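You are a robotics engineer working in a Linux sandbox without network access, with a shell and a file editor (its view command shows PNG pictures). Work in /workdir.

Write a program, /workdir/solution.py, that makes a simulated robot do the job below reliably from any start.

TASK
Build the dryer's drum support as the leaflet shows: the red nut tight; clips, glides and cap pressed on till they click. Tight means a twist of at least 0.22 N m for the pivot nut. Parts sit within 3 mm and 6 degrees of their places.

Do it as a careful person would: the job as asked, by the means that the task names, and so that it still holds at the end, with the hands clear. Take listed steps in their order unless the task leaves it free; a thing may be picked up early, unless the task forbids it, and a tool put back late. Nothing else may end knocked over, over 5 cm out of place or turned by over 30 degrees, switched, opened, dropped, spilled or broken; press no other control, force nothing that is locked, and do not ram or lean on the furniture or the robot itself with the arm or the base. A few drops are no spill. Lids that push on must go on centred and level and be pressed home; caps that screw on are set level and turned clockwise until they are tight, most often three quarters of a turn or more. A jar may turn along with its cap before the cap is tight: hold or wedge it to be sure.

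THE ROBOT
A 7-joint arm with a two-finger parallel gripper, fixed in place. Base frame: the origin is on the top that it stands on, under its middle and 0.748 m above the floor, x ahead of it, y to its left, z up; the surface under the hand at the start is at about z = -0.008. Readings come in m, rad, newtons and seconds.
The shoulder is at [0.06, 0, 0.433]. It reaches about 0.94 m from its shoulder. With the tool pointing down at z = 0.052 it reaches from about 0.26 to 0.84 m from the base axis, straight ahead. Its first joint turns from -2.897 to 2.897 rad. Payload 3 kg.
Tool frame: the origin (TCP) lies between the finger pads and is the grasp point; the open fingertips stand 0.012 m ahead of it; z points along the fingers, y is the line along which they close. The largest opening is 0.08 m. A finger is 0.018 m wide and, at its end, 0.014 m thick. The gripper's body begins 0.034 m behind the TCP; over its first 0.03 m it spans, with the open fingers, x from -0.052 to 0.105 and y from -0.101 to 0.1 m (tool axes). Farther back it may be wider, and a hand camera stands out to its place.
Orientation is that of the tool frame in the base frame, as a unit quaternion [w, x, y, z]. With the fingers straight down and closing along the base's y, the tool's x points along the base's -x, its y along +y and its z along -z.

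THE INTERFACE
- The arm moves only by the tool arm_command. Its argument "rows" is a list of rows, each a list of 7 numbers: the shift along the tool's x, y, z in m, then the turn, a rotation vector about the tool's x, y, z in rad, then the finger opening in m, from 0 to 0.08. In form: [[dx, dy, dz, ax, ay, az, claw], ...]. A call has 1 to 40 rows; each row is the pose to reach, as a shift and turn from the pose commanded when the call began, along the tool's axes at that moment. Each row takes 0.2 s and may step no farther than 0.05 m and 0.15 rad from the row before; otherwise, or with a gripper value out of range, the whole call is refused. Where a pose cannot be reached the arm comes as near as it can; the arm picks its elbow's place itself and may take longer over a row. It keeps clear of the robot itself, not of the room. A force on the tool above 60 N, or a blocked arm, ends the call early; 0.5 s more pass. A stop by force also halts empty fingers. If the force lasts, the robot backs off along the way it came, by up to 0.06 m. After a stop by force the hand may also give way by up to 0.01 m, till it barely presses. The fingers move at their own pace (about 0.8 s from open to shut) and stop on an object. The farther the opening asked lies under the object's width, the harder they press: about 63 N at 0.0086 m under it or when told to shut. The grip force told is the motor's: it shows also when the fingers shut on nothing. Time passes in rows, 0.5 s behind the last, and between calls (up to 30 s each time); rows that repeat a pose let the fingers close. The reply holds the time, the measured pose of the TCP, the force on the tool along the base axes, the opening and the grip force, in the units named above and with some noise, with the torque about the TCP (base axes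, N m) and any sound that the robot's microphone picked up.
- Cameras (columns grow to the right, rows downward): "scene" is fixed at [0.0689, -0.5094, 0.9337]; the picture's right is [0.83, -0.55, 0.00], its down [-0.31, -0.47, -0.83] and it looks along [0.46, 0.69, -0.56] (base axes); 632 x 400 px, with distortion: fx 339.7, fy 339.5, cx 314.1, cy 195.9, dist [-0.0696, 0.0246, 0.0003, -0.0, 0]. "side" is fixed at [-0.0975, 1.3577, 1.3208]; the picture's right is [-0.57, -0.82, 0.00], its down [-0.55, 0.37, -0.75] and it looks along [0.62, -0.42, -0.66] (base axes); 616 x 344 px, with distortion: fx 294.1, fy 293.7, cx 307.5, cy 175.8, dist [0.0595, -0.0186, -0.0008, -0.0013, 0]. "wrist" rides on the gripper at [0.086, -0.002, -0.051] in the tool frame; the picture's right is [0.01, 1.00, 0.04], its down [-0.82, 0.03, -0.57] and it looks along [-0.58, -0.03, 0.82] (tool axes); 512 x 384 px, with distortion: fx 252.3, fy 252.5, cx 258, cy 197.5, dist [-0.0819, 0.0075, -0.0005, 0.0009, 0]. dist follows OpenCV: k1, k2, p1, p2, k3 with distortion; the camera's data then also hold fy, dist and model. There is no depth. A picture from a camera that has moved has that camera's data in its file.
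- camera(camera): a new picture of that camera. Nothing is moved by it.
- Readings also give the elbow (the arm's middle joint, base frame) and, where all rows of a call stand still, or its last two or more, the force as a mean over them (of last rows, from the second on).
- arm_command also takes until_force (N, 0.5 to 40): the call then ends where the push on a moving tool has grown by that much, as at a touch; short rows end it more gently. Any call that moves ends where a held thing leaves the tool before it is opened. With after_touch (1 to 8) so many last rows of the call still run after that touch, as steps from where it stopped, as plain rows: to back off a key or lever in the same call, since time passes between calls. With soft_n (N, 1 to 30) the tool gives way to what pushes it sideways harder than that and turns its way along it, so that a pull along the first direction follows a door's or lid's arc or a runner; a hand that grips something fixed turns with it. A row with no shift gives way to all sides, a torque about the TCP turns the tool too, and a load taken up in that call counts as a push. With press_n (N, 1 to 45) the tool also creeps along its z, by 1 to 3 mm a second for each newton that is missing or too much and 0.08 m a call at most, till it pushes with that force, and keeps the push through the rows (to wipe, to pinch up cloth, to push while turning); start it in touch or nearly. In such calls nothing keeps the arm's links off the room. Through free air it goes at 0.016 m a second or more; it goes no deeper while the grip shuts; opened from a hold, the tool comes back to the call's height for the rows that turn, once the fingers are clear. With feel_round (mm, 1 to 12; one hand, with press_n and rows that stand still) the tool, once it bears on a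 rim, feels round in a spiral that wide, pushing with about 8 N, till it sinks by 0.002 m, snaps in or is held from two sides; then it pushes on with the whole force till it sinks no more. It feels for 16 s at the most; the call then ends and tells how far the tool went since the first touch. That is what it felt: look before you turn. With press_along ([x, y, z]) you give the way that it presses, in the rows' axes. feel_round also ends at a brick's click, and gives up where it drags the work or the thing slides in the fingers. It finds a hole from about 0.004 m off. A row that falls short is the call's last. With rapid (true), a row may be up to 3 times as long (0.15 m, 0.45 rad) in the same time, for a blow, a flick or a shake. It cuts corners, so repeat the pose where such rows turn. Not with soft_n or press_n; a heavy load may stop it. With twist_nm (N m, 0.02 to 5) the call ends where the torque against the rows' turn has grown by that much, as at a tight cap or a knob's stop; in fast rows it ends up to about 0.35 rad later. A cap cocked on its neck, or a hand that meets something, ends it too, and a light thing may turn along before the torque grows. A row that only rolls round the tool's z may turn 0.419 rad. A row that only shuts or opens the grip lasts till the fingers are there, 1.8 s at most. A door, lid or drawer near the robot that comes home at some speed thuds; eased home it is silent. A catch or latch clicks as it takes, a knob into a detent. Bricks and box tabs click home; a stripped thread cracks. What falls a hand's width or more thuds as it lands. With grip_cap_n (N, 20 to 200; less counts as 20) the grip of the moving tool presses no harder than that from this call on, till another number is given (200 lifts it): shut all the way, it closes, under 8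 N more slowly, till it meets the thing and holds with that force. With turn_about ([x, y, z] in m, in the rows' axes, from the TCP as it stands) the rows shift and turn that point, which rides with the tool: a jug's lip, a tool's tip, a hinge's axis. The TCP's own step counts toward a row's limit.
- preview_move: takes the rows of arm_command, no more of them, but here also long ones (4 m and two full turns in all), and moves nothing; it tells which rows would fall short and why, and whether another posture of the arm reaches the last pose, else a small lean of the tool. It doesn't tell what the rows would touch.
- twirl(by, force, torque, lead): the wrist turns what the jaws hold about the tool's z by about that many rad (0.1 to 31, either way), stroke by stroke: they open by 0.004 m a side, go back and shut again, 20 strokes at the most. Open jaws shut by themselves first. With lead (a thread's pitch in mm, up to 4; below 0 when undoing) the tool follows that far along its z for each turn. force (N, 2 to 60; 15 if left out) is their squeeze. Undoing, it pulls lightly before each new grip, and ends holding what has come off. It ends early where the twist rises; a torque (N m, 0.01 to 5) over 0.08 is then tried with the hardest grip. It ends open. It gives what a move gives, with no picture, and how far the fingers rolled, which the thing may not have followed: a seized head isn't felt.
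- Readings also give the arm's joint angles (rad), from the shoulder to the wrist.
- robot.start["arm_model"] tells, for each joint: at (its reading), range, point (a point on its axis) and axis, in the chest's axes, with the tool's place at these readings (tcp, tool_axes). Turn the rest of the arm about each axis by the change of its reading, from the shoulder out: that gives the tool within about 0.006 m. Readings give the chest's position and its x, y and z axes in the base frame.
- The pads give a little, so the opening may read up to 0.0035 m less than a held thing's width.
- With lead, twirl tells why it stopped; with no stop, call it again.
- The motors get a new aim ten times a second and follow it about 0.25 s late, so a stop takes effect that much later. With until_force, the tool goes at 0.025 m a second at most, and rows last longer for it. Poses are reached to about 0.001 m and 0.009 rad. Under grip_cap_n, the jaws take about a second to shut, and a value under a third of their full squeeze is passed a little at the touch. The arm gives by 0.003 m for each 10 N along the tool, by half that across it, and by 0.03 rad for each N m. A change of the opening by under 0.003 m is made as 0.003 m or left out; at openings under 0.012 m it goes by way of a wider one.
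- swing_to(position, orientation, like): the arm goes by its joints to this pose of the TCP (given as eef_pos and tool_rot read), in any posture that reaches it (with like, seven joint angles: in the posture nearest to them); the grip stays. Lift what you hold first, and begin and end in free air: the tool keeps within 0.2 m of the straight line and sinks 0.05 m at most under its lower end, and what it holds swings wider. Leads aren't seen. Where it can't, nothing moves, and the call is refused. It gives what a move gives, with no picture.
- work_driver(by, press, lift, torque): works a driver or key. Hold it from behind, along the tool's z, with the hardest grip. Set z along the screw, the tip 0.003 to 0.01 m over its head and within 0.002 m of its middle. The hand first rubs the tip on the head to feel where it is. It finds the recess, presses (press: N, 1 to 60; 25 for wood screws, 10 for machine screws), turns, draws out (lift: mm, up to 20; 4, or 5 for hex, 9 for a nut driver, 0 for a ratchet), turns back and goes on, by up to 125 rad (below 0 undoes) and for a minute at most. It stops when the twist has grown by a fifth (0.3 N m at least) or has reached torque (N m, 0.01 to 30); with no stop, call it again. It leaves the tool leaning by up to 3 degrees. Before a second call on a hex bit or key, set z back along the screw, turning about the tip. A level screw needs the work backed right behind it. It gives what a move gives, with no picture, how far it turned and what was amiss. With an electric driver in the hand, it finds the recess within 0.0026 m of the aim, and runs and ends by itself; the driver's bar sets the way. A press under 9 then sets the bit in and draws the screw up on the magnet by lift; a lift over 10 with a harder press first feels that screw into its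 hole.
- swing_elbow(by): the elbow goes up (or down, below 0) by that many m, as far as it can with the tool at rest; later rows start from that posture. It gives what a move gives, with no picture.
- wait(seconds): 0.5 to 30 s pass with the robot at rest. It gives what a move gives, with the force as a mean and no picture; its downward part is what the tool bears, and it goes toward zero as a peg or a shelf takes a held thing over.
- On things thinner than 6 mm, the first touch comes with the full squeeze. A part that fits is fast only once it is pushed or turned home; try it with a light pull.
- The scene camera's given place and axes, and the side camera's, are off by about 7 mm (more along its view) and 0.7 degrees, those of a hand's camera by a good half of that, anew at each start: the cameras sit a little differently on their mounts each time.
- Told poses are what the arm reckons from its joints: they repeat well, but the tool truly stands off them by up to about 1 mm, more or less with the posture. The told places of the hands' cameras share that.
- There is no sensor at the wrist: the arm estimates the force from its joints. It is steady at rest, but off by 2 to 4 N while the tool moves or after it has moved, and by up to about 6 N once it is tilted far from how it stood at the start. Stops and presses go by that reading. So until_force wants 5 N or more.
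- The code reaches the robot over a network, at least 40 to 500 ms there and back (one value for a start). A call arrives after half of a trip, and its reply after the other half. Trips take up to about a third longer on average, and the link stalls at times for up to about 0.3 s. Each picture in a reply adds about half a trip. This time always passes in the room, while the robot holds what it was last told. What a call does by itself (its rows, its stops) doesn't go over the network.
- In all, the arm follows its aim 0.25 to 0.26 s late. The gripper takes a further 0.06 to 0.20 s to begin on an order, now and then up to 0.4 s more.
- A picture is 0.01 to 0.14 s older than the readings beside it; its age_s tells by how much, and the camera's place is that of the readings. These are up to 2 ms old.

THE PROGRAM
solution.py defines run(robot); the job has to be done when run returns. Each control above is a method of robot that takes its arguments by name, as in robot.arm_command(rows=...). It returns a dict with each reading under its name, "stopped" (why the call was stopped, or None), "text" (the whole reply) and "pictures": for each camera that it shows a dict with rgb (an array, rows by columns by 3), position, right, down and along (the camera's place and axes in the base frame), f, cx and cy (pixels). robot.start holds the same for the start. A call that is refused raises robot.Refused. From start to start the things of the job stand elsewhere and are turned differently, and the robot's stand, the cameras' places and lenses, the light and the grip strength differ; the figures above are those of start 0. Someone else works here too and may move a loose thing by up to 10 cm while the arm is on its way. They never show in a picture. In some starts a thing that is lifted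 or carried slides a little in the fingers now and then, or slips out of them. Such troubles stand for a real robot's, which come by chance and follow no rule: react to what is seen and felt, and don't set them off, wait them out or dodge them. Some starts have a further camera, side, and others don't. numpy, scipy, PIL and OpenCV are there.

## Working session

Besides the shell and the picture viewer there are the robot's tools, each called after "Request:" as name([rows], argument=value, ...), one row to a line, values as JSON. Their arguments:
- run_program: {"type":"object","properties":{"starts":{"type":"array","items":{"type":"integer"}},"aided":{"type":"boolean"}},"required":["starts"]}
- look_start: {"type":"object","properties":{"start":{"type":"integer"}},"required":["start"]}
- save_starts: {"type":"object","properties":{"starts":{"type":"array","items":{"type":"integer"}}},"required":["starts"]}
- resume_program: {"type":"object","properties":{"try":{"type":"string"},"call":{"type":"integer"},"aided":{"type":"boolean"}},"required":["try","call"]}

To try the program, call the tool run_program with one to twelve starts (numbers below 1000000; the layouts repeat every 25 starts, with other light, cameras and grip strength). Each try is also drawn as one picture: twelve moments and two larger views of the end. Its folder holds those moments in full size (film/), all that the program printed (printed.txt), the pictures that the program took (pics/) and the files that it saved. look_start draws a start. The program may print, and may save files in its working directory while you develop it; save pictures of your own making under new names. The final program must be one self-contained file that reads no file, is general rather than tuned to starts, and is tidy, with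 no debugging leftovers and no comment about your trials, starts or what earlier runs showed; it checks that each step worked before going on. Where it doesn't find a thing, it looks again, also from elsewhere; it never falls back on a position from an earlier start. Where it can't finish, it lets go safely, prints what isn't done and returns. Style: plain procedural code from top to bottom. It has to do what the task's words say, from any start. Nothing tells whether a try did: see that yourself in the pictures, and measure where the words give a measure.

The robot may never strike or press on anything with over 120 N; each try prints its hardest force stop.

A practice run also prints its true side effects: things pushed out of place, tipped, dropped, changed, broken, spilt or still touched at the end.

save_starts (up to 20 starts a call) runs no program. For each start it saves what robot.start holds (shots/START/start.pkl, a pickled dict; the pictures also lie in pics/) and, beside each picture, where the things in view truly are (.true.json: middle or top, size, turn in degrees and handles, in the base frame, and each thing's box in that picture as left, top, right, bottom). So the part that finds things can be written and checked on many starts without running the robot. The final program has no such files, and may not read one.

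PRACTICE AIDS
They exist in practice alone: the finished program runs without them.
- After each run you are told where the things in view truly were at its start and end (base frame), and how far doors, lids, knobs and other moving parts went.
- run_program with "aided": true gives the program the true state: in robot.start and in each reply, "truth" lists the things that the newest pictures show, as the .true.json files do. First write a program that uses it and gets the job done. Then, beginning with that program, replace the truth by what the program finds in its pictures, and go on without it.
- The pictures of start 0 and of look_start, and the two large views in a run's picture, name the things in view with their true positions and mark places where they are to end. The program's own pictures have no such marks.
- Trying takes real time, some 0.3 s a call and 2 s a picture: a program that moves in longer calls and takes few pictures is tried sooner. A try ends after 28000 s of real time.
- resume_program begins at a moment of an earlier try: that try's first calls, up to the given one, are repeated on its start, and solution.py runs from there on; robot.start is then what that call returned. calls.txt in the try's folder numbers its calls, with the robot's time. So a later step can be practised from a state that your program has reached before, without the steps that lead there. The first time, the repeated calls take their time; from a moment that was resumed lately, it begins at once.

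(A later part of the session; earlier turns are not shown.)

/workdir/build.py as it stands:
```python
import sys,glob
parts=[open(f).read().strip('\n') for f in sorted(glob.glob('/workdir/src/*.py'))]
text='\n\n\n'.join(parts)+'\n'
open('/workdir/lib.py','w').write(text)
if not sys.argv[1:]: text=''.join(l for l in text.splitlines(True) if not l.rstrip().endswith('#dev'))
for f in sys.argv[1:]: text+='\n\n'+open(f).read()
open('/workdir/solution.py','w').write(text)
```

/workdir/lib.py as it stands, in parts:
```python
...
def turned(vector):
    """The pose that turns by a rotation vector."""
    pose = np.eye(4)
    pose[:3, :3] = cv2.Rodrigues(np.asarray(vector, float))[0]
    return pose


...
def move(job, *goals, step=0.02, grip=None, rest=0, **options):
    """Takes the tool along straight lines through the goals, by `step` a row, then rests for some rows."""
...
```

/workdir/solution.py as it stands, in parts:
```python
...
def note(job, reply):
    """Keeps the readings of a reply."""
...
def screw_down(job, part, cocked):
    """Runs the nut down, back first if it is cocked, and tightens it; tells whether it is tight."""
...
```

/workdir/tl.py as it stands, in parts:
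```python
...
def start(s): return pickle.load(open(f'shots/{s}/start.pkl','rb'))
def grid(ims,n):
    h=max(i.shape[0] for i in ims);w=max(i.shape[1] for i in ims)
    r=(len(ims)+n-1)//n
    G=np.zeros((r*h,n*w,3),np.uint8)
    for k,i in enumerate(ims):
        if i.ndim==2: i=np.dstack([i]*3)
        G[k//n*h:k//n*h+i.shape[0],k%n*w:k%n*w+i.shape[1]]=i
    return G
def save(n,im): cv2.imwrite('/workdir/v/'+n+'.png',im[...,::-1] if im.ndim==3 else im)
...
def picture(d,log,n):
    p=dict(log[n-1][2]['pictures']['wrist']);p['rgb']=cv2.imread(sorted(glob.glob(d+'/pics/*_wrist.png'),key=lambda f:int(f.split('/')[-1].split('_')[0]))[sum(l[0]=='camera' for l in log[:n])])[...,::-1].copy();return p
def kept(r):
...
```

Request:
run_program(starts=[20000,21006,22009,23012,24015,25016,26017])

```text
start 20000: the program ran to its end; ended at 762 s after 350 calls; force stops 0; side effects: none; picture: runs/026_start20000/film.png
truly, at the start (base frame, m): drum support bracket middle [0.474, 0.164, 0.035], turned 2.0 degrees; idler arm middle [0.455, 0.336, 0.021], turned -112.0 degrees; idler pulley middle [0.585, 0.293, 0.012], turned -125.0 degrees; brass spacer middle [0.145, 0.327, -0.002], turned -37.0 degrees; drum roller middle [0.33, 0.315, 0.016], turned -158.0 degrees; fiber washer middle [0.187, 0.198, 0.01], turned 169.0 degrees; brass spacer middle [0.186, 0.372, -0.002], turned -35.0 degrees; drum roller middle [0.257, 0.19, 0.016], turned -113.0 degrees; fiber washer middle [0.183, 0.128, 0.01], turned -171.0 degrees; pivot nut middle [0.712, 0.182, 0.01], turned 32.0 degrees; axle cap middle [0.687, 0.032, 0.0], turned -13.0 degrees; triangle clip middle [0.722, 0.309, 0.006], turned -121.0 degrees; drum glide middle [0.653, 0.077, 0.01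], turned -179.0 degrees; triangle clip middle [0.852, 0.156, -0.004], turned -101.0 degrees; drum glide middle [0.739, 0.017, 0.001], turned 140.0 degrees; green work board middle [0.485, 0.209, 0.0], turned -4.0 degrees
truly, at the end (base frame, m): drum support bracket middle [0.475, 0.164, 0.035], turned 2.0 degrees; idler arm middle [0.479, 0.124, 0.034], turned 2.0 degrees; idler pulley middle [0.526, 0.126, 0.033], turned -122.0 degrees; drum roller middle [0.372, 0.189, 0.041], turned 174.0 degrees; fiber washer middle [0.372, 0.189, 0.057], turned 172.0 degrees; drum roller middle [0.576, 0.197, 0.041], turned -141.0 degrees; fiber washer middle [0.575, 0.196, 0.057], turned 173.0 degrees; pivot nut middle [0.433, 0.121, 0.031], turned -120.0 degrees; axle cap middle [0.525, 0.125, 0.052], turned -27.0 degrees; triangle clip middle [0.374, 0.188, 0.063], turned -119.0 degrees; drum glide middle [0.446, 0.211, 0.024], turned 1.0 degrees; triangle clip middle [0.578, 0.195, 0.063], turned -118.0 degrees; drum glide middle [0.5, 0.213, 0.024], turned -179.0 degrees; green work board middle [0.486, 0.209, 0.0], turned -4.0 degrees; drum support leaflet middle [0.572, 0.54, 0.124], turned 0.0 degrees
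Setback: the spacer is no longer where it was.
The nut bore a twist of 0.32 N m.
The drum support is built.

start 21006: the program ran to its end; ended at 656 s after 324 calls; force stops 0; side effects: none; picture: runs/026_start21006/film.png
truly, at the start (base frame, m): drum support bracket middle [0.544, 0.038, 0.039], turned 176.0 degrees; idler arm middle [0.469, -0.147, 0.025], turned 110.0 degrees; idler pulley middle [0.356, -0.022, 0.016], turned 135.0 degrees; brass spacer middle [0.821, -0.248, 0.001], turned 157.0 degrees; drum roller middle [0.593, -0.245, 0.02], turned 3.0 degrees; fiber washer middle [0.791, -0.185, 0.015], turned 121.0 degrees; brass spacer middle [0.726, -0.196, 0.011], turned 149.0 degrees; drum roller middle [0.772, -0.028, 0.017], turned 2.0 degrees; fiber washer middle [0.829, -0.131, 0.015], turned 151.0 degrees; pivot nut middle [0.319, 0.032, 0.014], turned 89.0 degrees; axle cap middle [0.348, 0.177, 0.013], turned 164.0 degrees; triangle clip middle [0.245, -0.022, 0.01], turned -31.0 degrees; drum glide middle [0.329, 0.212, 0.014], turned -58.0 degrees; triangle clip middle [0.227, 0.058, 0.01], turned -113.0 degrees; drum glide middle [0.355, 0.116, 0.014], turned -54.0 degrees; green work board middle [0.521, -0.061, 0.005], turned 149.0 degrees
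truly, at the end (base frame, m): drum support bracket middle [0.544, 0.038, 0.039], turned 177.0 degrees; idler arm middle [0.544, 0.078, 0.038], turned 177.0 degrees; idler pulley middle [0.499, 0.08, 0.037], turned 147.0 degrees; brass spacer middle [0.442, 0.016, 0.025], turned 16.0 degrees; drum roller middle [0.643, 0.003, 0.045], turned 17.0 degrees; fiber washer middle [0.643, 0.003, 0.061], turned 68.0 degrees; brass spacer middle [0.643, 0.003, 0.025], turned 137.0 degrees; drum roller middle [0.442, 0.016, 0.045], turned 71.0 degrees; fiber washer middle [0.442, 0.016, 0.061], turned 117.0 degrees; pivot nut middle [0.589, 0.075, 0.035], turned -45.0 degrees; axle cap middle [0.499, 0.08, 0.056], turned 162.0 degrees; triangle clip middle [0.645, 0.004, 0.067], turned -63.0 degrees; drum glide middle [0.514, -0.008, 0.028], turned 177.0 degrees; triangle clip middle [0.44, 0.017, 0.067], turned 57.0 degrees; drum glide middle [0.568, -0.011, 0.028], turned -4.0 degrees; green work board middle [0.522, -0.061, 0.005], turned 149.0 degrees
The nut bore a twist of 0.41 N m.
The drum support is built.

start 22009: the program ran to its end; ended at 709 s after 298 calls; force stops 0; side effects: none; picture: runs/026_start22009/film.png
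truly, at the start (base frame, m): drum support bracket middle [0.397, 0.241, 0.039], turned -81.0 degrees; idler arm middle [0.253, 0.448, 0.027], turned -102.0 degrees; idler pulley middle [0.511, 0.525, 0.019], turned 78.0 degrees; brass spacer middle [0.104, 0.391, 0.014], turned -36.0 degrees; drum roller middle [0.194, 0.365, 0.022], turned -46.0 degrees; fiber washer middle [0.085, 0.29, 0.017], turned -15.0 degrees; brass spacer middle [0.026, 0.427, 0.014], turned -120.0 degrees; drum roller middle [0.217, 0.198, 0.019], turned 23.0 degrees; fiber washer middle [0.1, 0.229, 0.017], turned 173.0 degrees; pivot nut middle [0.602, 0.449, 0.016], turned -118.0 degrees; axle cap middle [0.708, 0.284, 0.006], turned -145.0 degrees; triangle clip middle [0.626, 0.564, 0.012], turned -13.0 degrees; drum glide middle [0.588, 0.403, 0.017], turned 10.0 degrees; triangle clip middle [0.716, 0.475, 0.012], turned 101.0 degrees; drum glide middle [0.659, 0.292, 0.007], turned -119.0 degrees; green work board middle [0.385, 0.391, 0.007], turned 13.0 degrees
truly, at the end (base frame, m): drum support bracket middle [0.395, 0.237, 0.039], turned -84.0 degrees; idler arm middle [0.354, 0.231, 0.038], turned -85.0 degrees; idler pulley middle [0.358, 0.184, 0.035], turned 24.0 degrees; brass spacer middle [0.414, 0.342, 0.029], turned -51.0 degrees; drum roller middle [0.433, 0.138, 0.04], turned -131.0 degrees; fiber washer middle [0.434, 0.137, 0.056], turned 112.0 degrees; drum roller middle [0.414, 0.341, 0.05], turned 150.0 degrees; fiber washer middle [0.414, 0.34, 0.066], turned 133.0 degrees; pivot nut middle [0.349, 0.277, 0.037], turned -64.0 degrees; axle cap middle [0.359, 0.184, 0.054], turned 162.0 degrees; triangle clip middle [0.437, 0.137, 0.062], turned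 -85.0 degrees; drum glide middle [0.44, 0.27, 0.029], turned 96.0 degrees; triangle clip middle [0.417, 0.341, 0.072], turned -84.0 degrees; drum glide middle [0.446, 0.215, 0.026], turned -84.0 degrees; green work board middle [0.385, 0.391, 0.007], turned 13.0 degrees
The nut bore a twist of 0.51 N m.
The drum support is built.

start 23012: the program ran to its end; ended at 716 s after 311 calls; force stops 0; side effects: none; picture: runs/026_start23012/film.png
truly, at the start (base frame, m): drum support bracket middle [0.392, 0.548, 0.043], turned -73.0 degrees; idler arm middle [0.445, 0.299, 0.029], turned 62.0 degrees; idler pulley middle [0.238, 0.28, 0.019], turned 87.0 degrees; brass spacer middle [0.661, 0.435, 0.014], turned 78.0 degrees; drum roller middle [0.645, 0.34, 0.023], turned 36.0 degrees; fiber washer middle [0.688, 0.513, 0.017], turned -172.0 degrees; brass spacer middle [0.745, 0.432, 0.014], turned 81.0 degrees; drum roller middle [0.577, 0.481, 0.023], turned 171.0 degrees; fiber washer middle [0.666, 0.58, 0.017], turned -163.0 degrees; pivot nut middle [0.181, 0.529, 0.007], turned 46.0 degrees; axle cap middle [0.124, 0.542, 0.006], turned 83.0 degrees; triangle clip middle [0.022, 0.321, 0.002], turned -118.0 degrees; drum glide middle [0.067, 0.373, 0.017], turned 125.0 degrees; triangle clip middle [0.145, 0.309, 0.012], turned -26.0 degrees; drum glide middle [0.03, 0.451, 0.017], turned 107.0 degrees; drum support leaflet middle [0.508, 0.114, 0.13], turned -168.0 degrees
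truly, at the end (base frame, m): drum support bracket middle [0.392, 0.551, 0.043], turned -73.0 degrees; idler arm middle [0.351, 0.535, 0.042], turned -72.0 degrees; idler pulley middle [0.367, 0.486, 0.043], turned 58.0 degrees; brass spacer middle [0.39, 0.668, 0.021], turned 121.0 degrees; drum roller middle [0.457, 0.454, 0.055], turned 67.0 degrees; fiber washer middle [0.389, 0.669, 0.061], turned -153.0 degrees; brass spacer middle [0.457, 0.453, 0.032], turned 134.0 degrees; drum roller middle [0.389, 0.669, 0.043], turned -145.0 degrees; fiber washer middle [0.457, 0.455, 0.072], turned 24.0 degrees; pivot nut middle [0.335, 0.583, 0.036], turned -44.0 degrees; axle cap middle [0.366, 0.487, 0.064], turned 56.0 degrees; triangle clip middle [0.456, 0.451, 0.079], turned 167.0 degrees; drum glide middle [0.435, 0.595, 0.028], turned 107.0 degrees; triangle clip middle [0.392, 0.67, 0.068], turned -72.0 degrees; drum glide middle [0.453, 0.538, 0.031], turned -71.0 degrees; green work board middle [0.389, 0.407, 0.006], turned -166.0 degrees
The nut bore a twist of 0.31 N m.
Setback: the hand stopped short of the pulley.
The drum support is built.

start 24015: the program ran to its end; ended at 819 s after 363 calls; force stops 0; side effects: none; picture: runs/026_start24015/film.png
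truly, at the start (base frame, m): drum support bracket middle [0.517, 0.316, 0.044], turned -95.0 degrees; idler arm middle [0.431, 0.046, 0.024], turned -14.0 degrees; idler pulley middle [0.328, 0.122, 0.021], turned 86.0 degrees; brass spacer middle [0.713, 0.049, 0.015], turned 42.0 degrees; drum roller middle [0.564, 0.069, 0.025], turned 157.0 degrees; fiber washer middle [0.804, 0.158, 0.018], turned 167.0 degrees; brass spacer middle [0.73, 0.09, 0.015], turned -172.0 degrees; drum roller middle [0.777, 0.325, 0.015], turned 37.0 degrees; fiber washer middle [0.823, 0.224, 0.018], turned 162.0 degrees; pivot nut middle [0.376, 0.419, 0.009], turned 46.0 degrees; axle cap middle [0.231, 0.416, 0.008], turned -151.0 degrees; triangle clip middle [0.171, 0.236, 0.014], turned 92.0 degrees; drum glide middle [0.31, 0.307, 0.019], turned -135.0 degrees; triangle clip middle [0.245, 0.145, 0.014], turned 3.0 degrees; drum glide middle [0.225, 0.275, 0.019], turned 1.0 degrees; drum support leaflet middle [0.494, -0.128, 0.132], turned 159.0 degrees
truly, at the end (base frame, m): drum support bracket middle [0.518, 0.317, 0.044], turned -95.0 degrees; idler arm middle [0.475, 0.318, 0.043], turned -95.0 degrees; idler pulley middle [0.471, 0.269, 0.042], turned 65.0 degrees; brass spacer middle [0.54, 0.207, 0.03], turned 79.0 degrees; drum roller middle [0.558, 0.423, 0.048], turned -149.0 degrees; fiber washer middle [0.558, 0.423, 0.065], turned 161.0 degrees; brass spacer middle [0.558, 0.423, 0.026], turned -117.0 degrees; drum roller middle [0.54, 0.208, 0.051], turned 47.0 degrees; fiber washer middle [0.54, 0.208, 0.068], turned 156.0 degrees; pivot nut middle [0.479, 0.367, 0.038], turned 45.0 degrees; axle cap middle [0.471, 0.27, 0.062], turned 144.0 degrees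; triangle clip middle [0.539, 0.21, 0.075], turned 26.0 degrees; drum glide middle [0.572, 0.342, 0.031], turned -94.0 degrees; triangle clip middle [0.557, 0.426, 0.072], turned 25.0 degrees; drum glide middle [0.567, 0.284, 0.032], turned -94.0 degrees; green work board middle [0.505, 0.193, 0.008], turned 167.0 degrees
Setback: the idler arm does not sit well in the fingers.
The nut bore a twist of 0.37 N m.
The drum support is built.

start 25016: the program ran to its end; ended at 811 s after 342 calls; force stops 0; side effects: none; picture: runs/026_start25016/film.png
truly, at the start (base frame, m): drum support bracket middle [0.473, -0.152, 0.04], turned -41.0 degrees; idler arm middle [0.592, -0.114, 0.025], turned -42.0 degrees; idler pulley middle [0.767, -0.128, 0.006], turned 133.0 degrees; brass spacer middle [0.633, -0.264, 0.011], turned 160.0 degrees; drum roller middle [0.485, 0.022, 0.02], turned -70.0 degrees; fiber washer middle [0.245, 0.061, 0.015], turned -41.0 degrees; brass spacer middle [0.333, 0.079, 0.011], turned -42.0 degrees; drum roller middle [0.316, 0.008, 0.02], turned 117.0 degrees; fiber washer middle [0.203, 0.016, 0.015], turned -60.0 degrees; pivot nut middle [0.529, -0.379, 0.004], turned 80.0 degrees; axle cap middle [0.361, 0.112, 0.013], turned -151.0 degrees; triangle clip middle [0.827, -0.319, 0.0], turned 75.0 degrees; drum glide middle [0.582, -0.393, 0.004], turned -67.0 degrees; triangle clip middle [0.791, -0.254, 0.01], turned 174.0 degrees; drum glide middle [0.682, -0.406, 0.014], turned -108.0 degrees; green work board middle [0.504, -0.116, 0.004], turned -41.0 degrees
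truly, at the end (base frame, m): drum support bracket middle [0.473, -0.152, 0.04], turned -41.0 degrees; idler arm middle [0.448, -0.185, 0.039], turned -41.0 degrees; idler pulley middle [0.484, -0.216, 0.038], turned 64.0 degrees; brass spacer middle [0.415, -0.061, 0.025], turned 180.0 degrees; drum roller middle [0.414, -0.061, 0.046], turned -78.0 degrees; fiber washer middle [0.414, -0.061, 0.063], turned -52.0 degrees; brass spacer middle [0.572, -0.199, 0.025], turned -37.0 degrees; drum roller middle [0.573, -0.199, 0.046], turned -71.0 degrees; fiber washer middle [0.572, -0.199, 0.063], turned 85.0 degrees; pivot nut middle [0.412, -0.155, 0.036], turned 36.0 degrees; axle cap middle [0.484, -0.216, 0.058], turned 127.0 degrees; triangle clip middle [0.574, -0.197, 0.069], turned -40.0 degrees; drum glide middle [0.485, -0.096, 0.028], turned -41.0 degrees; triangle clip middle [0.415, -0.064, 0.069], turned -160.0 degrees; drum glide middle [0.527, -0.133, 0.028], turned -41.0 degrees; green work board middle [0.505, -0.116, 0.004], turned -41.0 degrees
The nut bore a twist of 0.39 N m.
The drum support is built.

start 26017: the program ran to its end; ended at 1013 s after 388 calls; force stops 0; side effects: none; picture: runs/026_start26017/film.png
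truly, at the start (base frame, m): drum support bracket middle [0.472, 0.196, 0.04], turned -2.0 degrees; idler arm middle [0.554, 0.357, 0.025], turned -95.0 degrees; idler pulley middle [0.654, 0.324, 0.017], turned -85.0 degrees; brass spacer middle [0.174, 0.427, 0.002], turned -88.0 degrees; drum roller middle [0.393, 0.373, 0.02], turned 1.0 degrees; fiber washer middle [0.173, 0.233, 0.015], turned -7.0 degrees; brass spacer middle [0.141, 0.393, 0.002], turned 76.0 degrees; drum roller middle [0.243, 0.257, 0.02], turned 85.0 degrees; fiber washer middle [0.162, 0.166, 0.015], turned -13.0 degrees; pivot nut middle [0.572, 0.035, 0.005], turned -2.0 degrees; axle cap middle [0.781, 0.115, 0.014], turned -52.0 degrees; triangle clip middle [0.851, 0.245, 0.001], turned 19.0 degrees; drum glide middle [0.704, 0.049, 0.005], turned 178.0 degrees; triangle clip middle [0.728, 0.319, 0.011], turned 28.0 degrees; drum glide middle [0.772, 0.019, 0.005], turned 162.0 degrees; drum support leaflet middle [0.442, 0.576, 0.129], turned -9.0 degrees
truly, at the end (base frame, m): drum support bracket middle [0.472, 0.196, 0.04], turned -2.0 degrees; idler arm middle [0.473, 0.157, 0.038], turned -1.0 degrees; idler pulley middle [0.518, 0.157, 0.037], turned -56.0 degrees; brass spacer middle [0.374, 0.228, 0.025], turned -88.0 degrees; drum roller middle [0.374, 0.228, 0.045], turned 0.0 degrees; fiber washer middle [0.374, 0.228, 0.061], turned 7.0 degrees; brass spacer middle [0.572, 0.221, 0.025], turned 93.0 degrees; drum roller middle [0.572, 0.221, 0.045], turned 83.0 degrees; fiber washer middle [0.572, 0.222, 0.061], turned 6.0 degrees; pivot nut middle [0.429, 0.158, 0.035], turned -66.0 degrees; axle cap middle [0.518, 0.156, 0.056], turned 7.0 degrees; triangle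 clip middle [0.572, 0.224, 0.067], turned -2.0 degrees; drum glide middle [0.447, 0.244, 0.028], turned 178.0 degrees; triangle clip middle [0.374, 0.23, 0.067], turned -1.0 degrees; drum glide middle [0.5, 0.242, 0.028], turned 178.0 degrees; green work board middle [0.473, 0.23, 0.005], turned -7.0 degrees
The nut bore a twist of 0.21 N m.
The nut bore a twist of 0.26 N m.
The drum support is built.
```

```bash
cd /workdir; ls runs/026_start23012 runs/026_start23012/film
```

```text
runs/026_start23012:
calls.txt
film
film.png
pics
printed.txt
solution.py

runs/026_start23012/film:
00_0s.png
01_24s.png
02_66s.png
03_97s.png
04_125s.png
05_157s.png
06_198s.png
07_250s.png
08_314s.png
09_417s.png
10_556s.png
11_716s.png
```

Request:
run_program(starts=[27018,28019,29020,30021,31022,32024,33014])

```text
start 27018: the program ran to its end; ended at 711 s after 317 calls; force stops 0; side effects: none; picture: runs/027_start27018/film.png
truly, at the start (base frame, m): drum support bracket middle [0.563, 0.287, 0.042], turned 170.0 degrees; idler arm middle [0.601, 0.065, 0.018], turned 169.0 degrees; idler pulley middle [0.554, 0.141, 0.019], turned -93.0 degrees; brass spacer middle [0.826, 0.067, 0.015], turned 141.0 degrees; drum roller middle [0.759, 0.181, 0.023], turned 46.0 degrees; fiber washer middle [0.829, 0.227, 0.018], turned 170.0 degrees; brass spacer middle [0.828, 0.156, 0.015], turned -144.0 degrees; drum roller middle [0.76, 0.308, 0.023], turned 3.0 degrees; fiber washer middle [0.837, 0.285, 0.018], turned 173.0 degrees; pivot nut middle [0.354, 0.296, 0.017], turned -35.0 degrees; axle cap middle [0.275, 0.375, 0.017], turned -122.0 degrees; triangle clip middle [0.159, 0.298, 0.003], turned -139.0 degrees; drum glide middle [0.29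, 0.433, 0.014], turned -147.0 degrees; triangle clip middle [0.245, 0.289, 0.013], turned -105.0 degrees; drum glide middle [0.247, 0.454, 0.008], turned 29.0 degrees; green work board middle [0.532, 0.247, 0.008], turned 170.0 degrees
truly, at the end (base frame, m): drum support bracket middle [0.558, 0.285, 0.042], turned 170.0 degrees; idler arm middle [0.563, 0.324, 0.041], turned 170.0 degrees; idler pulley middle [0.519, 0.332, 0.04], turned -58.0 degrees; drum roller middle [0.456, 0.274, 0.048], turned 51.0 degrees; fiber washer middle [0.651, 0.239, 0.063], turned 145.0 degrees; brass spacer middle [0.652, 0.24, 0.028], turned -145.0 degrees; drum roller middle [0.652, 0.239, 0.048], turned -65.0 degrees; fiber washer middle [0.455, 0.273, 0.063], turned -2.0 degrees; pivot nut middle [0.607, 0.316, 0.038], turned -158.0 degrees; axle cap middle [0.519, 0.332, 0.059], turned -163.0 degrees; triangle clip middle [0.455, 0.271, 0.07], turned 170.0 degrees; drum glide middle [0.576, 0.233, 0.031], turned 171.0 degrees; triangle clip middle [0.651, 0.237, 0.07], turned 170.0 degrees; drum glide middle [0.524, 0.242, 0.031], turned 170.0 degrees; green work board middle [0.533, 0.247, 0.008], turned 170.0 degrees; drum support leaflet middle [0.57, -0.073, 0.132], turned 166.0 degrees
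truly, parts that move: brown carton left wall turns from 90 (shut) to 0 (open) degrees: 2 at the start, 2 to 2 on the way, 2 at the end
The nut bore a twist of 0.31 N m.
The drum support is built.

start 28019: the program ran to its end; ended at 796 s after 357 calls; force stops 0; side effects: none; picture: runs/027_start28019/film.png
truly, at the start (base frame, m): drum support bracket middle [0.432, -0.027, 0.043], turned -145.0 degrees; idler arm middle [0.538, -0.135, 0.028], turned 81.0 degrees; idler pulley middle [0.369, -0.266, 0.02], turned 161.0 degrees; brass spacer middle [0.836, -0.009, 0.005], turned -31.0 degrees; drum roller middle [0.646, -0.069, 0.024], turned 145.0 degrees; fiber washer middle [0.706, 0.132, 0.018], turned 7.0 degrees; brass spacer middle [0.742, 0.06, 0.015], turned -167.0 degrees; drum roller middle [0.564, 0.164, 0.024], turned -15.0 degrees; fiber washer middle [0.667, 0.184, 0.018], turned 47.0 degrees; pivot nut middle [0.292, -0.184, 0.017], turned 64.0 degrees; axle cap middle [0.133, -0.143, 0.017], turned 130.0 degrees; triangle clip middle [0.262, -0.318, 0.014], turned -89.0 degrees; drum glide middle [0.229, -0.115, 0.018], turned -50.0 degrees; triangle clip middle [0.231, -0.226, 0.014], turned 14.0 degrees; drum glide middle [0.197, -0.032, 0.008], turned -128.0 degrees; green work board middle [0.46, -0.055, 0.008], turned -149.0 degrees
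truly, at the end (base frame, m): drum support bracket middle [0.432, -0.027, 0.043], turned -145.0 degrees; idler arm middle [0.406, 0.005, 0.042], turned -145.0 degrees; idler pulley middle [0.369, -0.022, 0.041], turned 167.0 degrees; drum roller middle [0.531, 0.007, 0.048], turned 151.0 degrees; fiber washer middle [0.53, 0.007, 0.064], turned -35.0 degrees; brass spacer middle [0.531, 0.007, 0.028], turned 149.0 degrees; drum roller middle [0.366, -0.108, 0.048], turned -76.0 degrees; fiber washer middle [0.366, -0.108, 0.064], turned 49.0 degrees; pivot nut middle [0.444, 0.031, 0.038], turned 110.0 degrees; axle cap middle [0.369, -0.022, 0.059], turned -165.0 degrees; triangle clip middle [0.367, -0.105, 0.071], turned -25.0 degrees; drum glide middle [0.481, -0.051, 0.031], turned -145.0 degrees; triangle clip middle [0.528, 0.007, 0.071], turned 95.0 degrees; drum glide middle [0.437, -0.081, 0.031], turned -145.0 degrees; green work board middle [0.46, -0.055, 0.008], turned -149.0 degrees; drum support leaflet middle [0.59, -0.359, 0.132], turned -146.0 degrees
Setback: the hand stopped short of the glide.
Setback: the hand stopped short of the glide.
Setback: the hand stopped short of the glide.
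Setback: the hand stopped short of the glide.
The nut bore a twist of 0.33 N m.
The drum support is built.

start 29020: the program ran to its end; ended at 792 s after 346 calls; force stops 0; side effects: none; picture: runs/027_start29020/film.png
truly, at the start (base frame, m): drum support bracket middle [0.466, 0.039, 0.036], turned -101.0 degrees; idler arm middle [0.578, 0.321, 0.013], turned -7.0 degrees; idler pulley middle [0.663, 0.185, 0.014], turned -6.0 degrees; brass spacer middle [0.322, 0.369, 0.0], turned 173.0 degrees; drum roller middle [0.313, 0.28, 0.018], turned -85.0 degrees; fiber washer middle [0.205, 0.198, 0.012], turned -174.0 degrees; brass spacer middle [0.195, 0.29, 0.009], turned 144.0 degrees; drum roller middle [0.29, 0.158, 0.018], turned 11.0 degrees; fiber washer middle [0.2, 0.14, 0.012], turned 22.0 degrees; pivot nut middle [0.592, 0.13, 0.011], turned -132.0 degrees; axle cap middle [0.73, 0.042, 0.011], turned 110.0 degrees; triangle clip middle [0.89, 0.057, -0.002], turned -133.0 degrees; drum glide middle [0.764, 0.097, 0.012], turned 16.0 degrees; triangle clip middle [0.771, 0.164, 0.008], turned -2.0 degrees; drum glide middle [0.697, -0.043, 0.003], turned 148.0 degrees; green work board middle [0.528, 0.165, 0.002], turned -12.0 degrees
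truly, at the end (base frame, m): drum support bracket middle [0.445, 0.029, 0.035], turned -122.0 degrees; idler arm middle [0.409, 0.05, 0.034], turned -122.0 degrees; idler pulley middle [0.384, 0.011, 0.031], turned -38.0 degrees; drum roller middle [0.415, -0.074, 0.036], turned 138.0 degrees; fiber washer middle [0.415, -0.075, 0.052], turned 143.0 degrees; drum roller middle [0.525, 0.1, 0.045], turned -8.0 degrees; fiber washer middle [0.525, 0.1, 0.061], turned -7.0 degrees; pivot nut middle [0.434, 0.089, 0.033], turned -140.0 degrees; axle cap middle [0.384, 0.01, 0.05], turned 169.0 degrees; triangle clip middle [0.415, -0.072, 0.059], turned -4.0 degrees; drum glide middle [0.472, -0.02, 0.021], turned 57.0 degrees; triangle clip middle [0.525, 0.102, 0.067], turned -3.0 degrees; drum glide middle [0.502, 0.027, 0.024], turned -122.0 degrees; green work board middle [0.527, 0.166, 0.002], turned -12.0 degrees
The nut bore a twist of 0.37 N m.
The drum support is built.

start 30021: the program ran to its end; ended at 870 s after 355 calls; force stops 0; side effects: none; picture: runs/027_start30021/film.png
truly, at the start (base frame, m): drum support bracket middle [0.507, 0.131, 0.036], turned -6.0 degrees; idler arm middle [0.347, 0.359, 0.017], turned -174.0 degrees; idler pulley middle [0.711, 0.245, 0.012], turned 96.0 degrees; brass spacer middle [0.771, 0.075, 0.007], turned -110.0 degrees; drum roller middle [0.499, 0.307, 0.016], turned -125.0 degrees; fiber washer middle [0.209, 0.189, 0.011], turned -8.0 degrees; brass spacer middle [0.229, 0.275, 0.007], turned 91.0 degrees; drum roller middle [0.29, 0.069, 0.016], turned -40.0 degrees; fiber washer middle [0.196, 0.125, 0.011], turned -34.0 degrees; pivot nut middle [0.532, -0.009,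 0.0], turned -175.0 degrees; axle cap middle [0.275, 0.269, 0.009], turned 155.0 degrees; triangle clip middle [0.789, 0.134, 0.006], turned -117.0 degrees; drum glide middle [0.866, 0.062, 0.0], turned 157.0 degrees; triangle clip middle [0.856, 0.186, 0.006], turned 168.0 degrees; drum glide middle [0.83, -0.045, -0.001], turned 61.0 degrees; green work board middle [0.515, 0.165, 0.001], turned -11.0 degrees
truly, at the end (base frame, m): drum support bracket middle [0.507, 0.132, 0.036], turned -6.0 degrees; idler arm middle [0.505, 0.092, 0.035], turned -5.0 degrees; idler pulley middle [0.552, 0.087, 0.034], turned 76.0 degrees; drum roller middle [0.409, 0.171, 0.041], turned -160.0 degrees; fiber washer middle [0.409, 0.172, 0.057], turned 2.0 degrees; drum roller middle [0.611, 0.151, 0.041], turned 74.0 degrees; fiber washer middle [0.611, 0.15, 0.057], turned -40.0 degrees; pivot nut middle [0.459, 0.096, 0.031], turned 96.0 degrees; axle cap middle [0.551, 0.087, 0.052], turned 75.0 degrees; triangle clip middle [0.411, 0.17, 0.064], turned -126.0 degrees; drum glide middle [0.539, 0.177, 0.024], turned 174.0 degrees; triangle clip middle [0.611, 0.153, 0.064], turned -6.0 degrees; drum glide middle [0.485, 0.183, 0.024], turned 174.0 degrees; green work board middle [0.516, 0.165, 0.001], turned -11.0 degrees; drum support leaflet middle [0.607, 0.475, 0.124], turned -15.0 degrees
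The nut bore a twist of 0.31 N m.
The drum support is built.

start 31022: the program ran to its end; ended at 719 s after 328 calls; force stops 0; side effects: none; picture: runs/027_start31022/film.png
truly, at the start (base frame, m): drum support bracket middle [0.508, 0.407, 0.04], turned 80.0 degrees; idler arm middle [0.485, 0.172, 0.026], turned 26.0 degrees; idler pulley middle [0.324, 0.201, 0.016], turned 157.0 degrees; brass spacer middle [0.746, 0.098, 0.005], turned -178.0 degrees; drum roller middle [0.615, 0.179, 0.02], turned -105.0 degrees; fiber washer middle [0.773, 0.281, 0.014], turned 161.0 degrees; brass spacer middle [0.803, 0.134, 0.001], turned -29.0 degrees; drum roller middle [0.701, 0.369, 0.02], turned -12.0 degrees; fiber washer middle [0.783, 0.339, 0.014], turned 6.0 degrees; pivot nut middle [0.253, 0.304, 0.013], turned 95.0 degrees; axle cap middle [0.281, 0.36, 0.013], turned -5.0 degrees; triangle clip middle [0.154, 0.234, 0.009], turned 67.0 degrees; drum glide middle [0.17, 0.436, 0.014], turned 34.0 degrees; triangle clip middle [0.14, 0.331, 0.009], turned 2.0 degrees; drum glide middle [0.24, 0.477, 0.004], turned -10.0 degrees; drum support leaflet middle [0.545, -0.035, 0.127], turned 171.0 degrees
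truly, at the end (base frame, m): drum support bracket middle [0.51, 0.408, 0.04], turned 80.0 degrees; idler arm middle [0.555, 0.403, 0.038], turned 80.0 degrees; idler pulley middle [0.564, 0.453, 0.037], turned -166.0 degrees; brass spacer middle [0.459, 0.303, 0.025], turned 66.0 degrees; drum roller middle [0.497, 0.524, 0.044], turned -99.0 degrees; fiber washer middle [0.497, 0.525, 0.062], turned -152.0 degrees; drum roller middle [0.458, 0.303, 0.048], turned 57.0 degrees; fiber washer middle [0.458, 0.303, 0.066], turned 12.0 degrees; pivot nut middle [0.546, 0.353, 0.036], turned -56.0 degrees; axle cap middle [0.563, 0.454, 0.057], turned -44.0 degrees; triangle clip middle [0.499, 0.528, 0.069], turned -40.0 degrees; drum glide middle [0.462, 0.447, 0.026], turned 80.0 degrees; triangle clip middle [0.461, 0.305, 0.073], turned -40.0 degrees; drum glide middle [0.452, 0.387, 0.027], turned 80.0 degrees; green work board middle [0.465, 0.285, 0.003], turned 172.0 degrees
Setback: the roller has slipped out of the fingers.
The nut bore a twist of 0.46 N m.
The drum support is built.

start 32024: the program ran to its end; ended at 688 s after 324 calls; force stops 0; side effects: none; picture: runs/027_start32024/film.png
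truly, at the start (base frame, m): drum support bracket middle [0.458, 0.244, 0.037], turned 7.0 degrees; idler arm middle [0.342, 0.401, 0.021], turned 92.0 degrees; idler pulley middle [0.601, 0.414, 0.012], turned -130.0 degrees; brass spacer middle [0.123, 0.369, 0.007], turned -150.0 degrees; drum roller middle [0.435, 0.37, 0.016], turned 22.0 degrees; fiber washer middle [0.154, 0.237, 0.01], turned 175.0 degrees; brass spacer middle [0.179, 0.356, 0.007], turned -76.0 degrees; drum roller middle [0.255, 0.176, 0.016], turned -116.0 degrees; fiber washer middle [0.157, 0.183, 0.01], turned 16.0 degrees; pivot nut middle [0.645, 0.325, 0.009], turned 74.0 degrees; axle cap middle [0.714, 0.147, -0.001], turned -98.0 degrees; triangle clip middle [0.811, 0.342, 0.005], turned 119.0 degrees; drum glide middle [0.758, 0.237, 0.01], turned 134.0 degrees; triangle clip middle [0.689, 0.377, 0.005], turned 99.0 degrees; drum glide middle [0.691, 0.227, 0.01], turned 177.0 degrees; drum support leaflet middle [0.364, 0.607, 0.124], turned 3.0 degrees
truly, at the end (base frame, m): drum support bracket middle [0.458, 0.245, 0.037], turned 7.0 degrees; idler arm middle [0.467, 0.203, 0.035], turned 7.0 degrees; idler pulley middle [0.515, 0.209, 0.034], turned -142.0 degrees; drum roller middle [0.349, 0.263, 0.042], turned 28.0 degrees; fiber washer middle [0.348, 0.262, 0.059], turned -177.0 degrees; drum roller middle [0.561, 0.288, 0.042], turned 28.0 degrees; fiber washer middle [0.56, 0.288, 0.059], turned 21.0 degrees; pivot nut middle [0.418, 0.197, 0.032], turned -133.0 degrees; axle cap middle [0.515, 0.209, 0.054], turned -121.0 degrees; triangle clip middle [0.56, 0.291, 0.066], turned 7.0 degrees; drum glide middle [0.48, 0.299, 0.024], turned -173.0 degrees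; triangle clip middle [0.346, 0.26, 0.066], turned 127.0 degrees; drum glide middle [0.424, 0.292, 0.024], turned -173.0 degrees; green work board middle [0.467, 0.29, 0.0], turned 3.0 degrees; drum support leaflet middle [0.364, 0.607, 0.124], turned 3.0 degrees
The nut bore a twist of 0.34 N m.
The drum support is built.

start 33014: the program ran to its end; ended at 776 s after 347 calls; force stops 0; side effects: none; picture: runs/027_start33014/film.png
truly, at the start (base frame, m): drum support bracket middle [0.452, -0.152, 0.041], turned 121.0 degrees; idler arm middle [0.599, 0.004, 0.026], turned -77.0 degrees; idler pulley middle [0.683, -0.193, 0.017], turned 102.0 degrees; brass spacer middle [0.377, 0.094, 0.012], turned 112.0 degrees; drum roller middle [0.447, 0.127, 0.021], turned -13.0 degrees; fiber washer middle [0.268, 0.075, 0.015], turned -9.0 degrees; brass spacer middle [0.354, 0.239, 0.002], turned -165.0 degrees; drum roller middle [0.322, 0.011, 0.021], turned 107.0 degrees; fiber washer middle [0.23, 0.03, 0.015], turned 137.0 degrees; pivot nut middle [0.549, -0.326, 0.005], turned 109.0 degrees; axle cap middle [0.693, -0.253, 0.014], turned -155.0 degrees; triangle clip middle [0.839, -0.154, 0.008], turned 72.0 degrees; drum glide middle [0.704, -0.425, 0.005], turned -122.0 degrees; triangle clip middle [0.791, -0.113, 0.006], turned 142.0 degrees; drum glide middle [0.662, -0.383, 0.004], turned -14.0 degrees; green work board middle [0.526, -0.084, 0.005], turned -38.0 degrees
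truly, at the end (base frame, m): drum support bracket middle [0.453, -0.152, 0.041], turned 121.0 degrees; idler arm middle [0.488, -0.128, 0.039], turned 121.0 degrees; idler pulley middle [0.464, -0.087, 0.038], turned 72.0 degrees; brass spacer middle [0.482, -0.256, 0.026], turned 97.0 degrees; drum roller middle [0.374, -0.079, 0.046], turned -12.0 degrees; fiber washer middle [0.374, -0.078, 0.063], turned -130.0 degrees; brass spacer middle [0.373, -0.078, 0.026], turned -63.0 degrees; drum roller middle [0.481, -0.255, 0.046], turned 167.0 degrees; fiber washer middle [0.482, -0.255, 0.063], turned 168.0 degrees; pivot nut middle [0.511, -0.168, 0.036], turned -99.0 degrees; axle cap middle [0.463, -0.088, 0.058], turned -140.0 degrees; triangle clip middle [0.377, -0.08, 0.069], turned -118.0 degrees; drum glide middle [0.396, -0.154, 0.029], turned -58.0 degrees; triangle clip middle [0.484, -0.257, 0.069], turned -118.0 degrees; drum glide middle [0.425, -0.201, 0.029], turned -60.0 degrees; green work board middle [0.527, -0.084, 0.005], turned -38.0 degrees
Setback: the fingers did not close well on the washer.
The nut bore a twist of 0.32 N m.
The drum support is built.
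```

```bash
cd /workdir; python3 - <<'E'
from tl import *
ims=[]
for d in sorted(glob.glob('runs/02[67]_*')):
    f=sorted(glob.glob(d+'/pics/*_wrist.png'),key=lambda f:int(f.split('/')[-1].split('_')[0]))[-1]
    im=cv2.imread(f)[::-1,::-1,::-1][40:344,66:446].copy(); cv2.putText(im,d[-5:],(5,18),0,.6,(255,255,0),2); ims.append(im)
save('a',grid(ims,4))
E
grep -n -B3 -A30 twirl runs/027_start29020/calls.txt | cut -d: -f2- | cut -d- -f2- | tr '\n' ';' | cut -c1-1800
```

```text
276 487.2 s camera;277 488.5 s swing_to;278 491.3 s arm_command;279 556.8 s twirl;280 619.4 s twirl;281 678.0 s twirl;282 680.5 s arm_command;283 682.1 s arm_command;284 683.0 s arm_command;285 686.6 s wait;286 687.4 s arm_command;287 691.1 s wait;288 692.1 s arm_command;289 695.7 s wait;290 696.6 s arm_command;291 700.2 s wait;292 701.0 s arm_command;293 704.7 s wait;294 705.5 s arm_command;295 709.2 s wait;296 710.0 s arm_command;297 713.6 s wait;298 714.5 s arm_command;299 718.1 s wait;300 719.0 s arm_command;301 722.6 s wait;302 724.2 s arm_command;303 725.5 s arm_command;304 725.6 s camera;305 729.2 s swing_to;306 729.4 s camera;307 732.8 s swing_to;308 733.0 s camera;309 737.1 s swing_to;310 737.2 s camera;311 739.0 s arm_command;
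```

View /workdir/v/a.png

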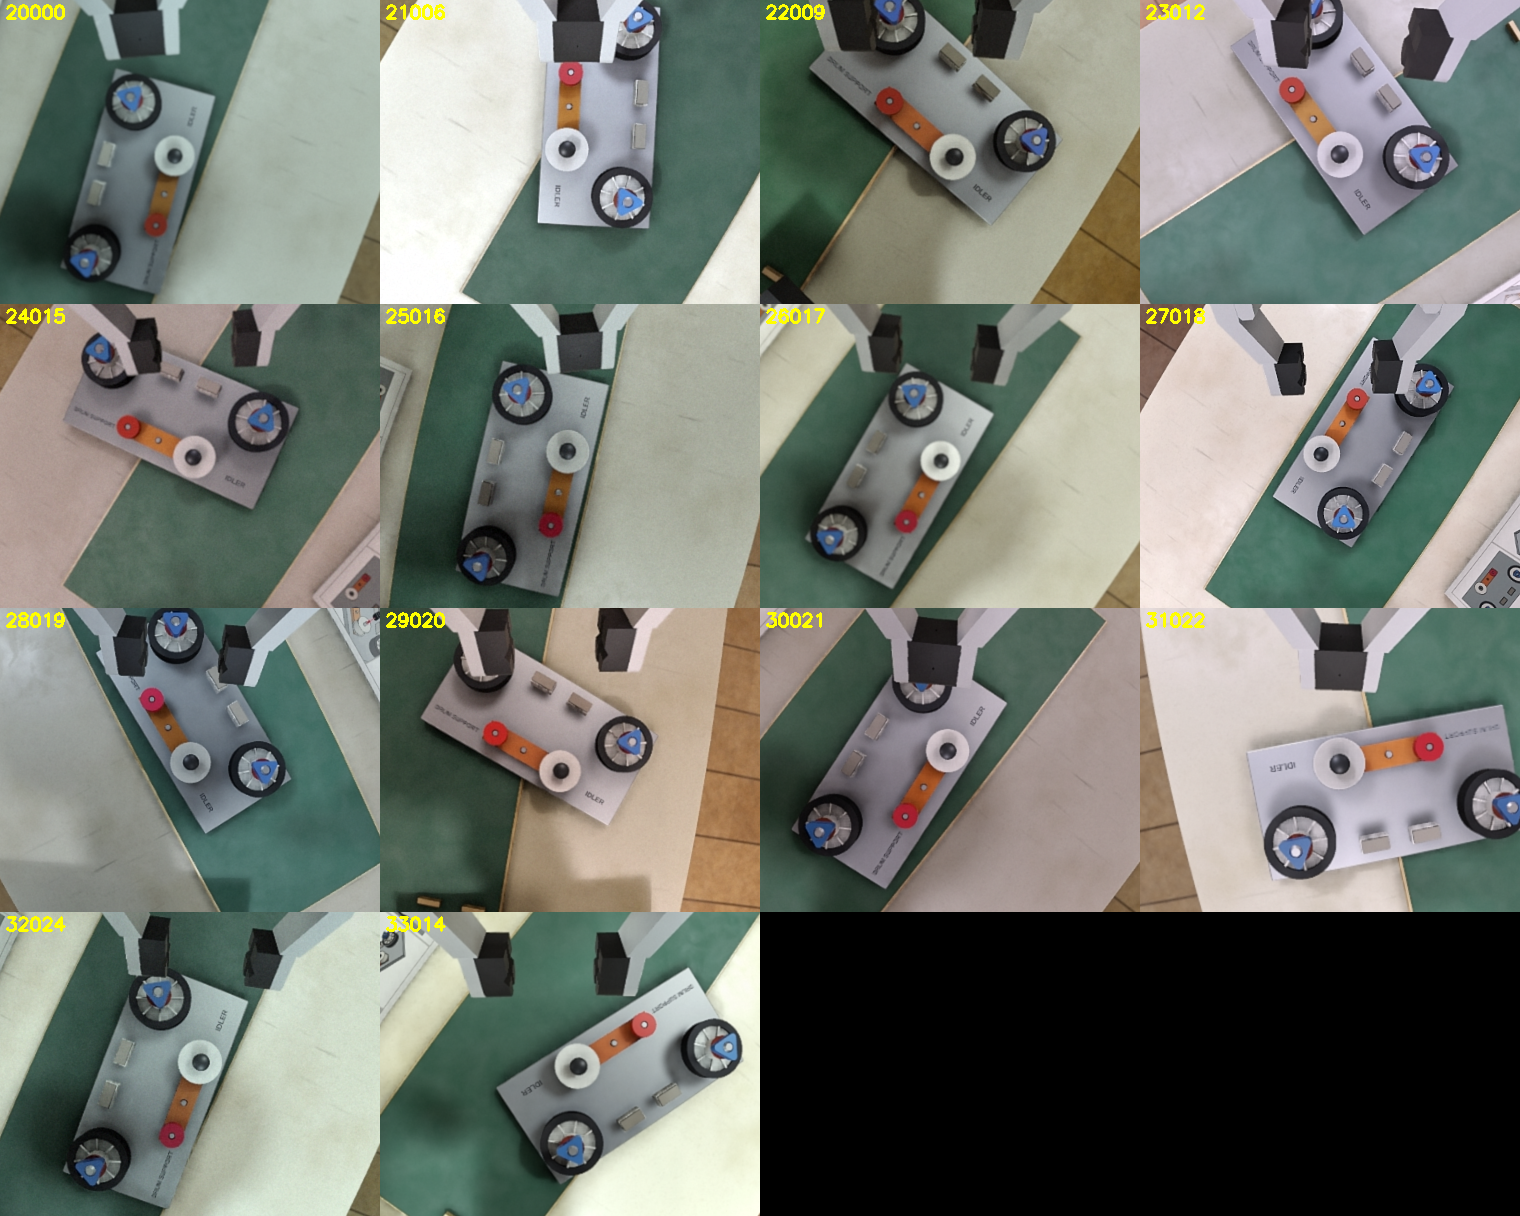

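```bash
cd /workdir && cat > dev/torque2.py <<'E'
def state(robot):
    T = robot.camera(camera="wrist")["truth"]
    g = lambda n: next((t for t in T if n in t["name"]), None)
    n, b = g("pivot nut"), g("bracket")
    return f'n{n and n["yaw"]} z{n and n["centre"][2]} b{b and b["yaw"]}'
class Spy:
    def __init__(s, r): s.r = r
    def __getattr__(s, n):
        def call(**k):
            rep = getattr(s.r, n)(**k)
            if n == 'twirl': print('twirl', rep['fingers rolled'], rep['strokes'], str(rep['stopped'])[-30:], rep['eef_pos'], state(s.r))
            if n == 'wait': print(state(s.r), end='; ')
            if 'soft_n' in k: print('grip', rep['grip_force'])
            if rep.get('heard'): print('HEARD', rep['heard'])
            return rep
        return call
def reach_over(*a): pass
def run(robot):
    job = Record(robot=Spy(robot), clicked=False, grip=robot.start["finger_gap"], width=0.0297); note(job, robot.start)
    print(state(robot), robot.start['eef_pos'])
    print(screw_down(job, None, False), state(robot))
E
python3 build.py dev/torque2.py
```

```text
(no output)
```

Request:
resume_program(try="027_start29020", call=278, aided=true)

```text
start 29020: the program ran to its end; ended at 759 s after 53 calls; force stops 0; side effects: none; picture: runs/028_start29020/film.png
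truly, at the start (base frame, m): drum support bracket middle [0.466, 0.039, 0.036], turned -101.0 degrees; idler arm middle [0.578, 0.321, 0.013], turned -7.0 degrees; idler pulley middle [0.663, 0.185, 0.014], turned -6.0 degrees; brass spacer middle [0.322, 0.369, 0.0], turned 173.0 degrees; drum roller middle [0.313, 0.28, 0.018], turned -85.0 degrees; fiber washer middle [0.205, 0.198, 0.012], turned -174.0 degrees; brass spacer middle [0.195, 0.29, 0.009], turned 144.0 degrees; drum roller middle [0.29, 0.158, 0.018], turned 11.0 degrees; fiber washer middle [0.2, 0.14, 0.012], turned 22.0 degrees; pivot nut middle [0.592, 0.13, 0.011], turned -132.0 degrees; axle cap middle [0.73, 0.042, 0.011], turned 110.0 degrees; triangle clip middle [0.89, 0.057, -0.002], turned -133.0 degrees; drum glide middle [0.764, 0.097, 0.012], turned 16.0 degrees; triangle clip middle [0.771, 0.164, 0.008], turned -2.0 degrees; drum glide middle [0.697, -0.043, 0.003], turned 148.0 degrees; green work board middle [0.528, 0.165, 0.002], turned -12.0 degrees
truly, at the end (base frame, m): drum support bracket middle [0.441, 0.028, 0.035], turned -128.0 degrees; idler arm middle [0.407, 0.052, 0.034], turned -128.0 degrees; idler pulley middle [0.661, 0.186, 0.014], turned -6.0 degrees; drum roller middle [0.401, -0.072, 0.036], turned 132.0 degrees; fiber washer middle [0.402, -0.073, 0.052], turned 137.0 degrees; drum roller middle [0.527, 0.091, 0.044], turned -14.0 degrees; fiber washer middle [0.527, 0.091, 0.06], turned -16.0 degrees; pivot nut middle [0.436, 0.088, 0.033], turned -148.0 degrees; axle cap middle [0.729, 0.043, 0.011], turned 110.0 degrees; drum glide middle [0.463, -0.023, 0.021], turned 52.0 degrees; triangle clip middle [0.527, 0.093, 0.067], turned -8.0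 degrees; drum glide middle [0.497, 0.02, 0.023], turned -127.0 degrees; green work board middle [0.526, 0.166, 0.002], turned -12.0 degrees; drum support leaflet middle [0.467, 0.506, 0.126], turned -19.0 degrees
n-114.0 z0.04 b-102.0 [0.4343, 0.0912, 0.0532]
twirl 17.802 7 None [0.4345, 0.0899, 0.0512] n-55.0 z0.037 b-102.0
twirl 15.708 6 None [0.4326, 0.089, 0.0511] n124.0 z0.034 b-101.0
twirl 9.931 6 t rose to the torque asked for [0.4346, 0.0887, 0.0495] n-103.0 z0.033 b-101.0
grip 47.2
n-107.0 z0.033 b-103.0; n-112.0 z0.033 b-103.0; n-116.0 z0.033 b-104.0; n-120.0 z0.033 b-104.0; n-125.0 z0.033 b-108.0; n-129.0 z0.033 b-111.0; n-133.0 z0.033 b-115.0; n-138.0 z0.033 b-119.0; n-142.0 z0.033 b-122.0; n-146.0 z0.033 b-126.0; Twists 0.37 -0.02 0.3 0.24 -0.09 0.3 0.31 0.05 -0.02 0.28
The nut bore a twist of 0.22 N m.
twirl 0.0 2 t rose to the torque asked for [0.4347, 0.0883, 0.0496] n-146.0 z0.033 b-126.0
grip 47.0
n-148.0 z0.033 b-128.0; n-148.0 z0.033 b-128.0; Twists 0.59 0.7
The nut bore a twist of 0.43 N m.
True n-148.0 z0.033 b-128.0
```

```bash
cd /workdir && cat dev/torque2.py | sed '/^def run/,$d' > dev/torque3.py && cat >> dev/torque3.py <<'E'
def run(robot):
    job = Record(robot=Spy(robot), clicked=False, grip=robot.start["finger_gap"], width=0.0297); note(job, robot.start)
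    print(state(robot), robot.start['eef_pos'])
    move(job, job.tool @ turned(-Z * 0.9), grip=job.width + 0.016)
    move(job, grip=0, rest=4, grip_cap_n=200, soft_n=3)
    r = move(job, rest=5, press_n=15); print(r['eef_pos'], r['wrist_force'], r['wrist_torque'])
    for k in range(10):
        a = move(job, job.tool @ turned(Z * 0.08))
        b = note(job, job.robot.wait(seconds=3))
        print(a['eef_pos'][2], b['eef_pos'][2], a['wrist_force'][2], b['wrist_force'][2], a['wrist_torque'][2], b['wrist_torque'][2], round(a['wrist_torque'][2] - b['wrist_torque'][2], 2))
    move(job, grip=job.width + 0.016, rest=2); print(state(robot))
E
python3 build.py dev/torque3.py
```

```text
(no output)
```

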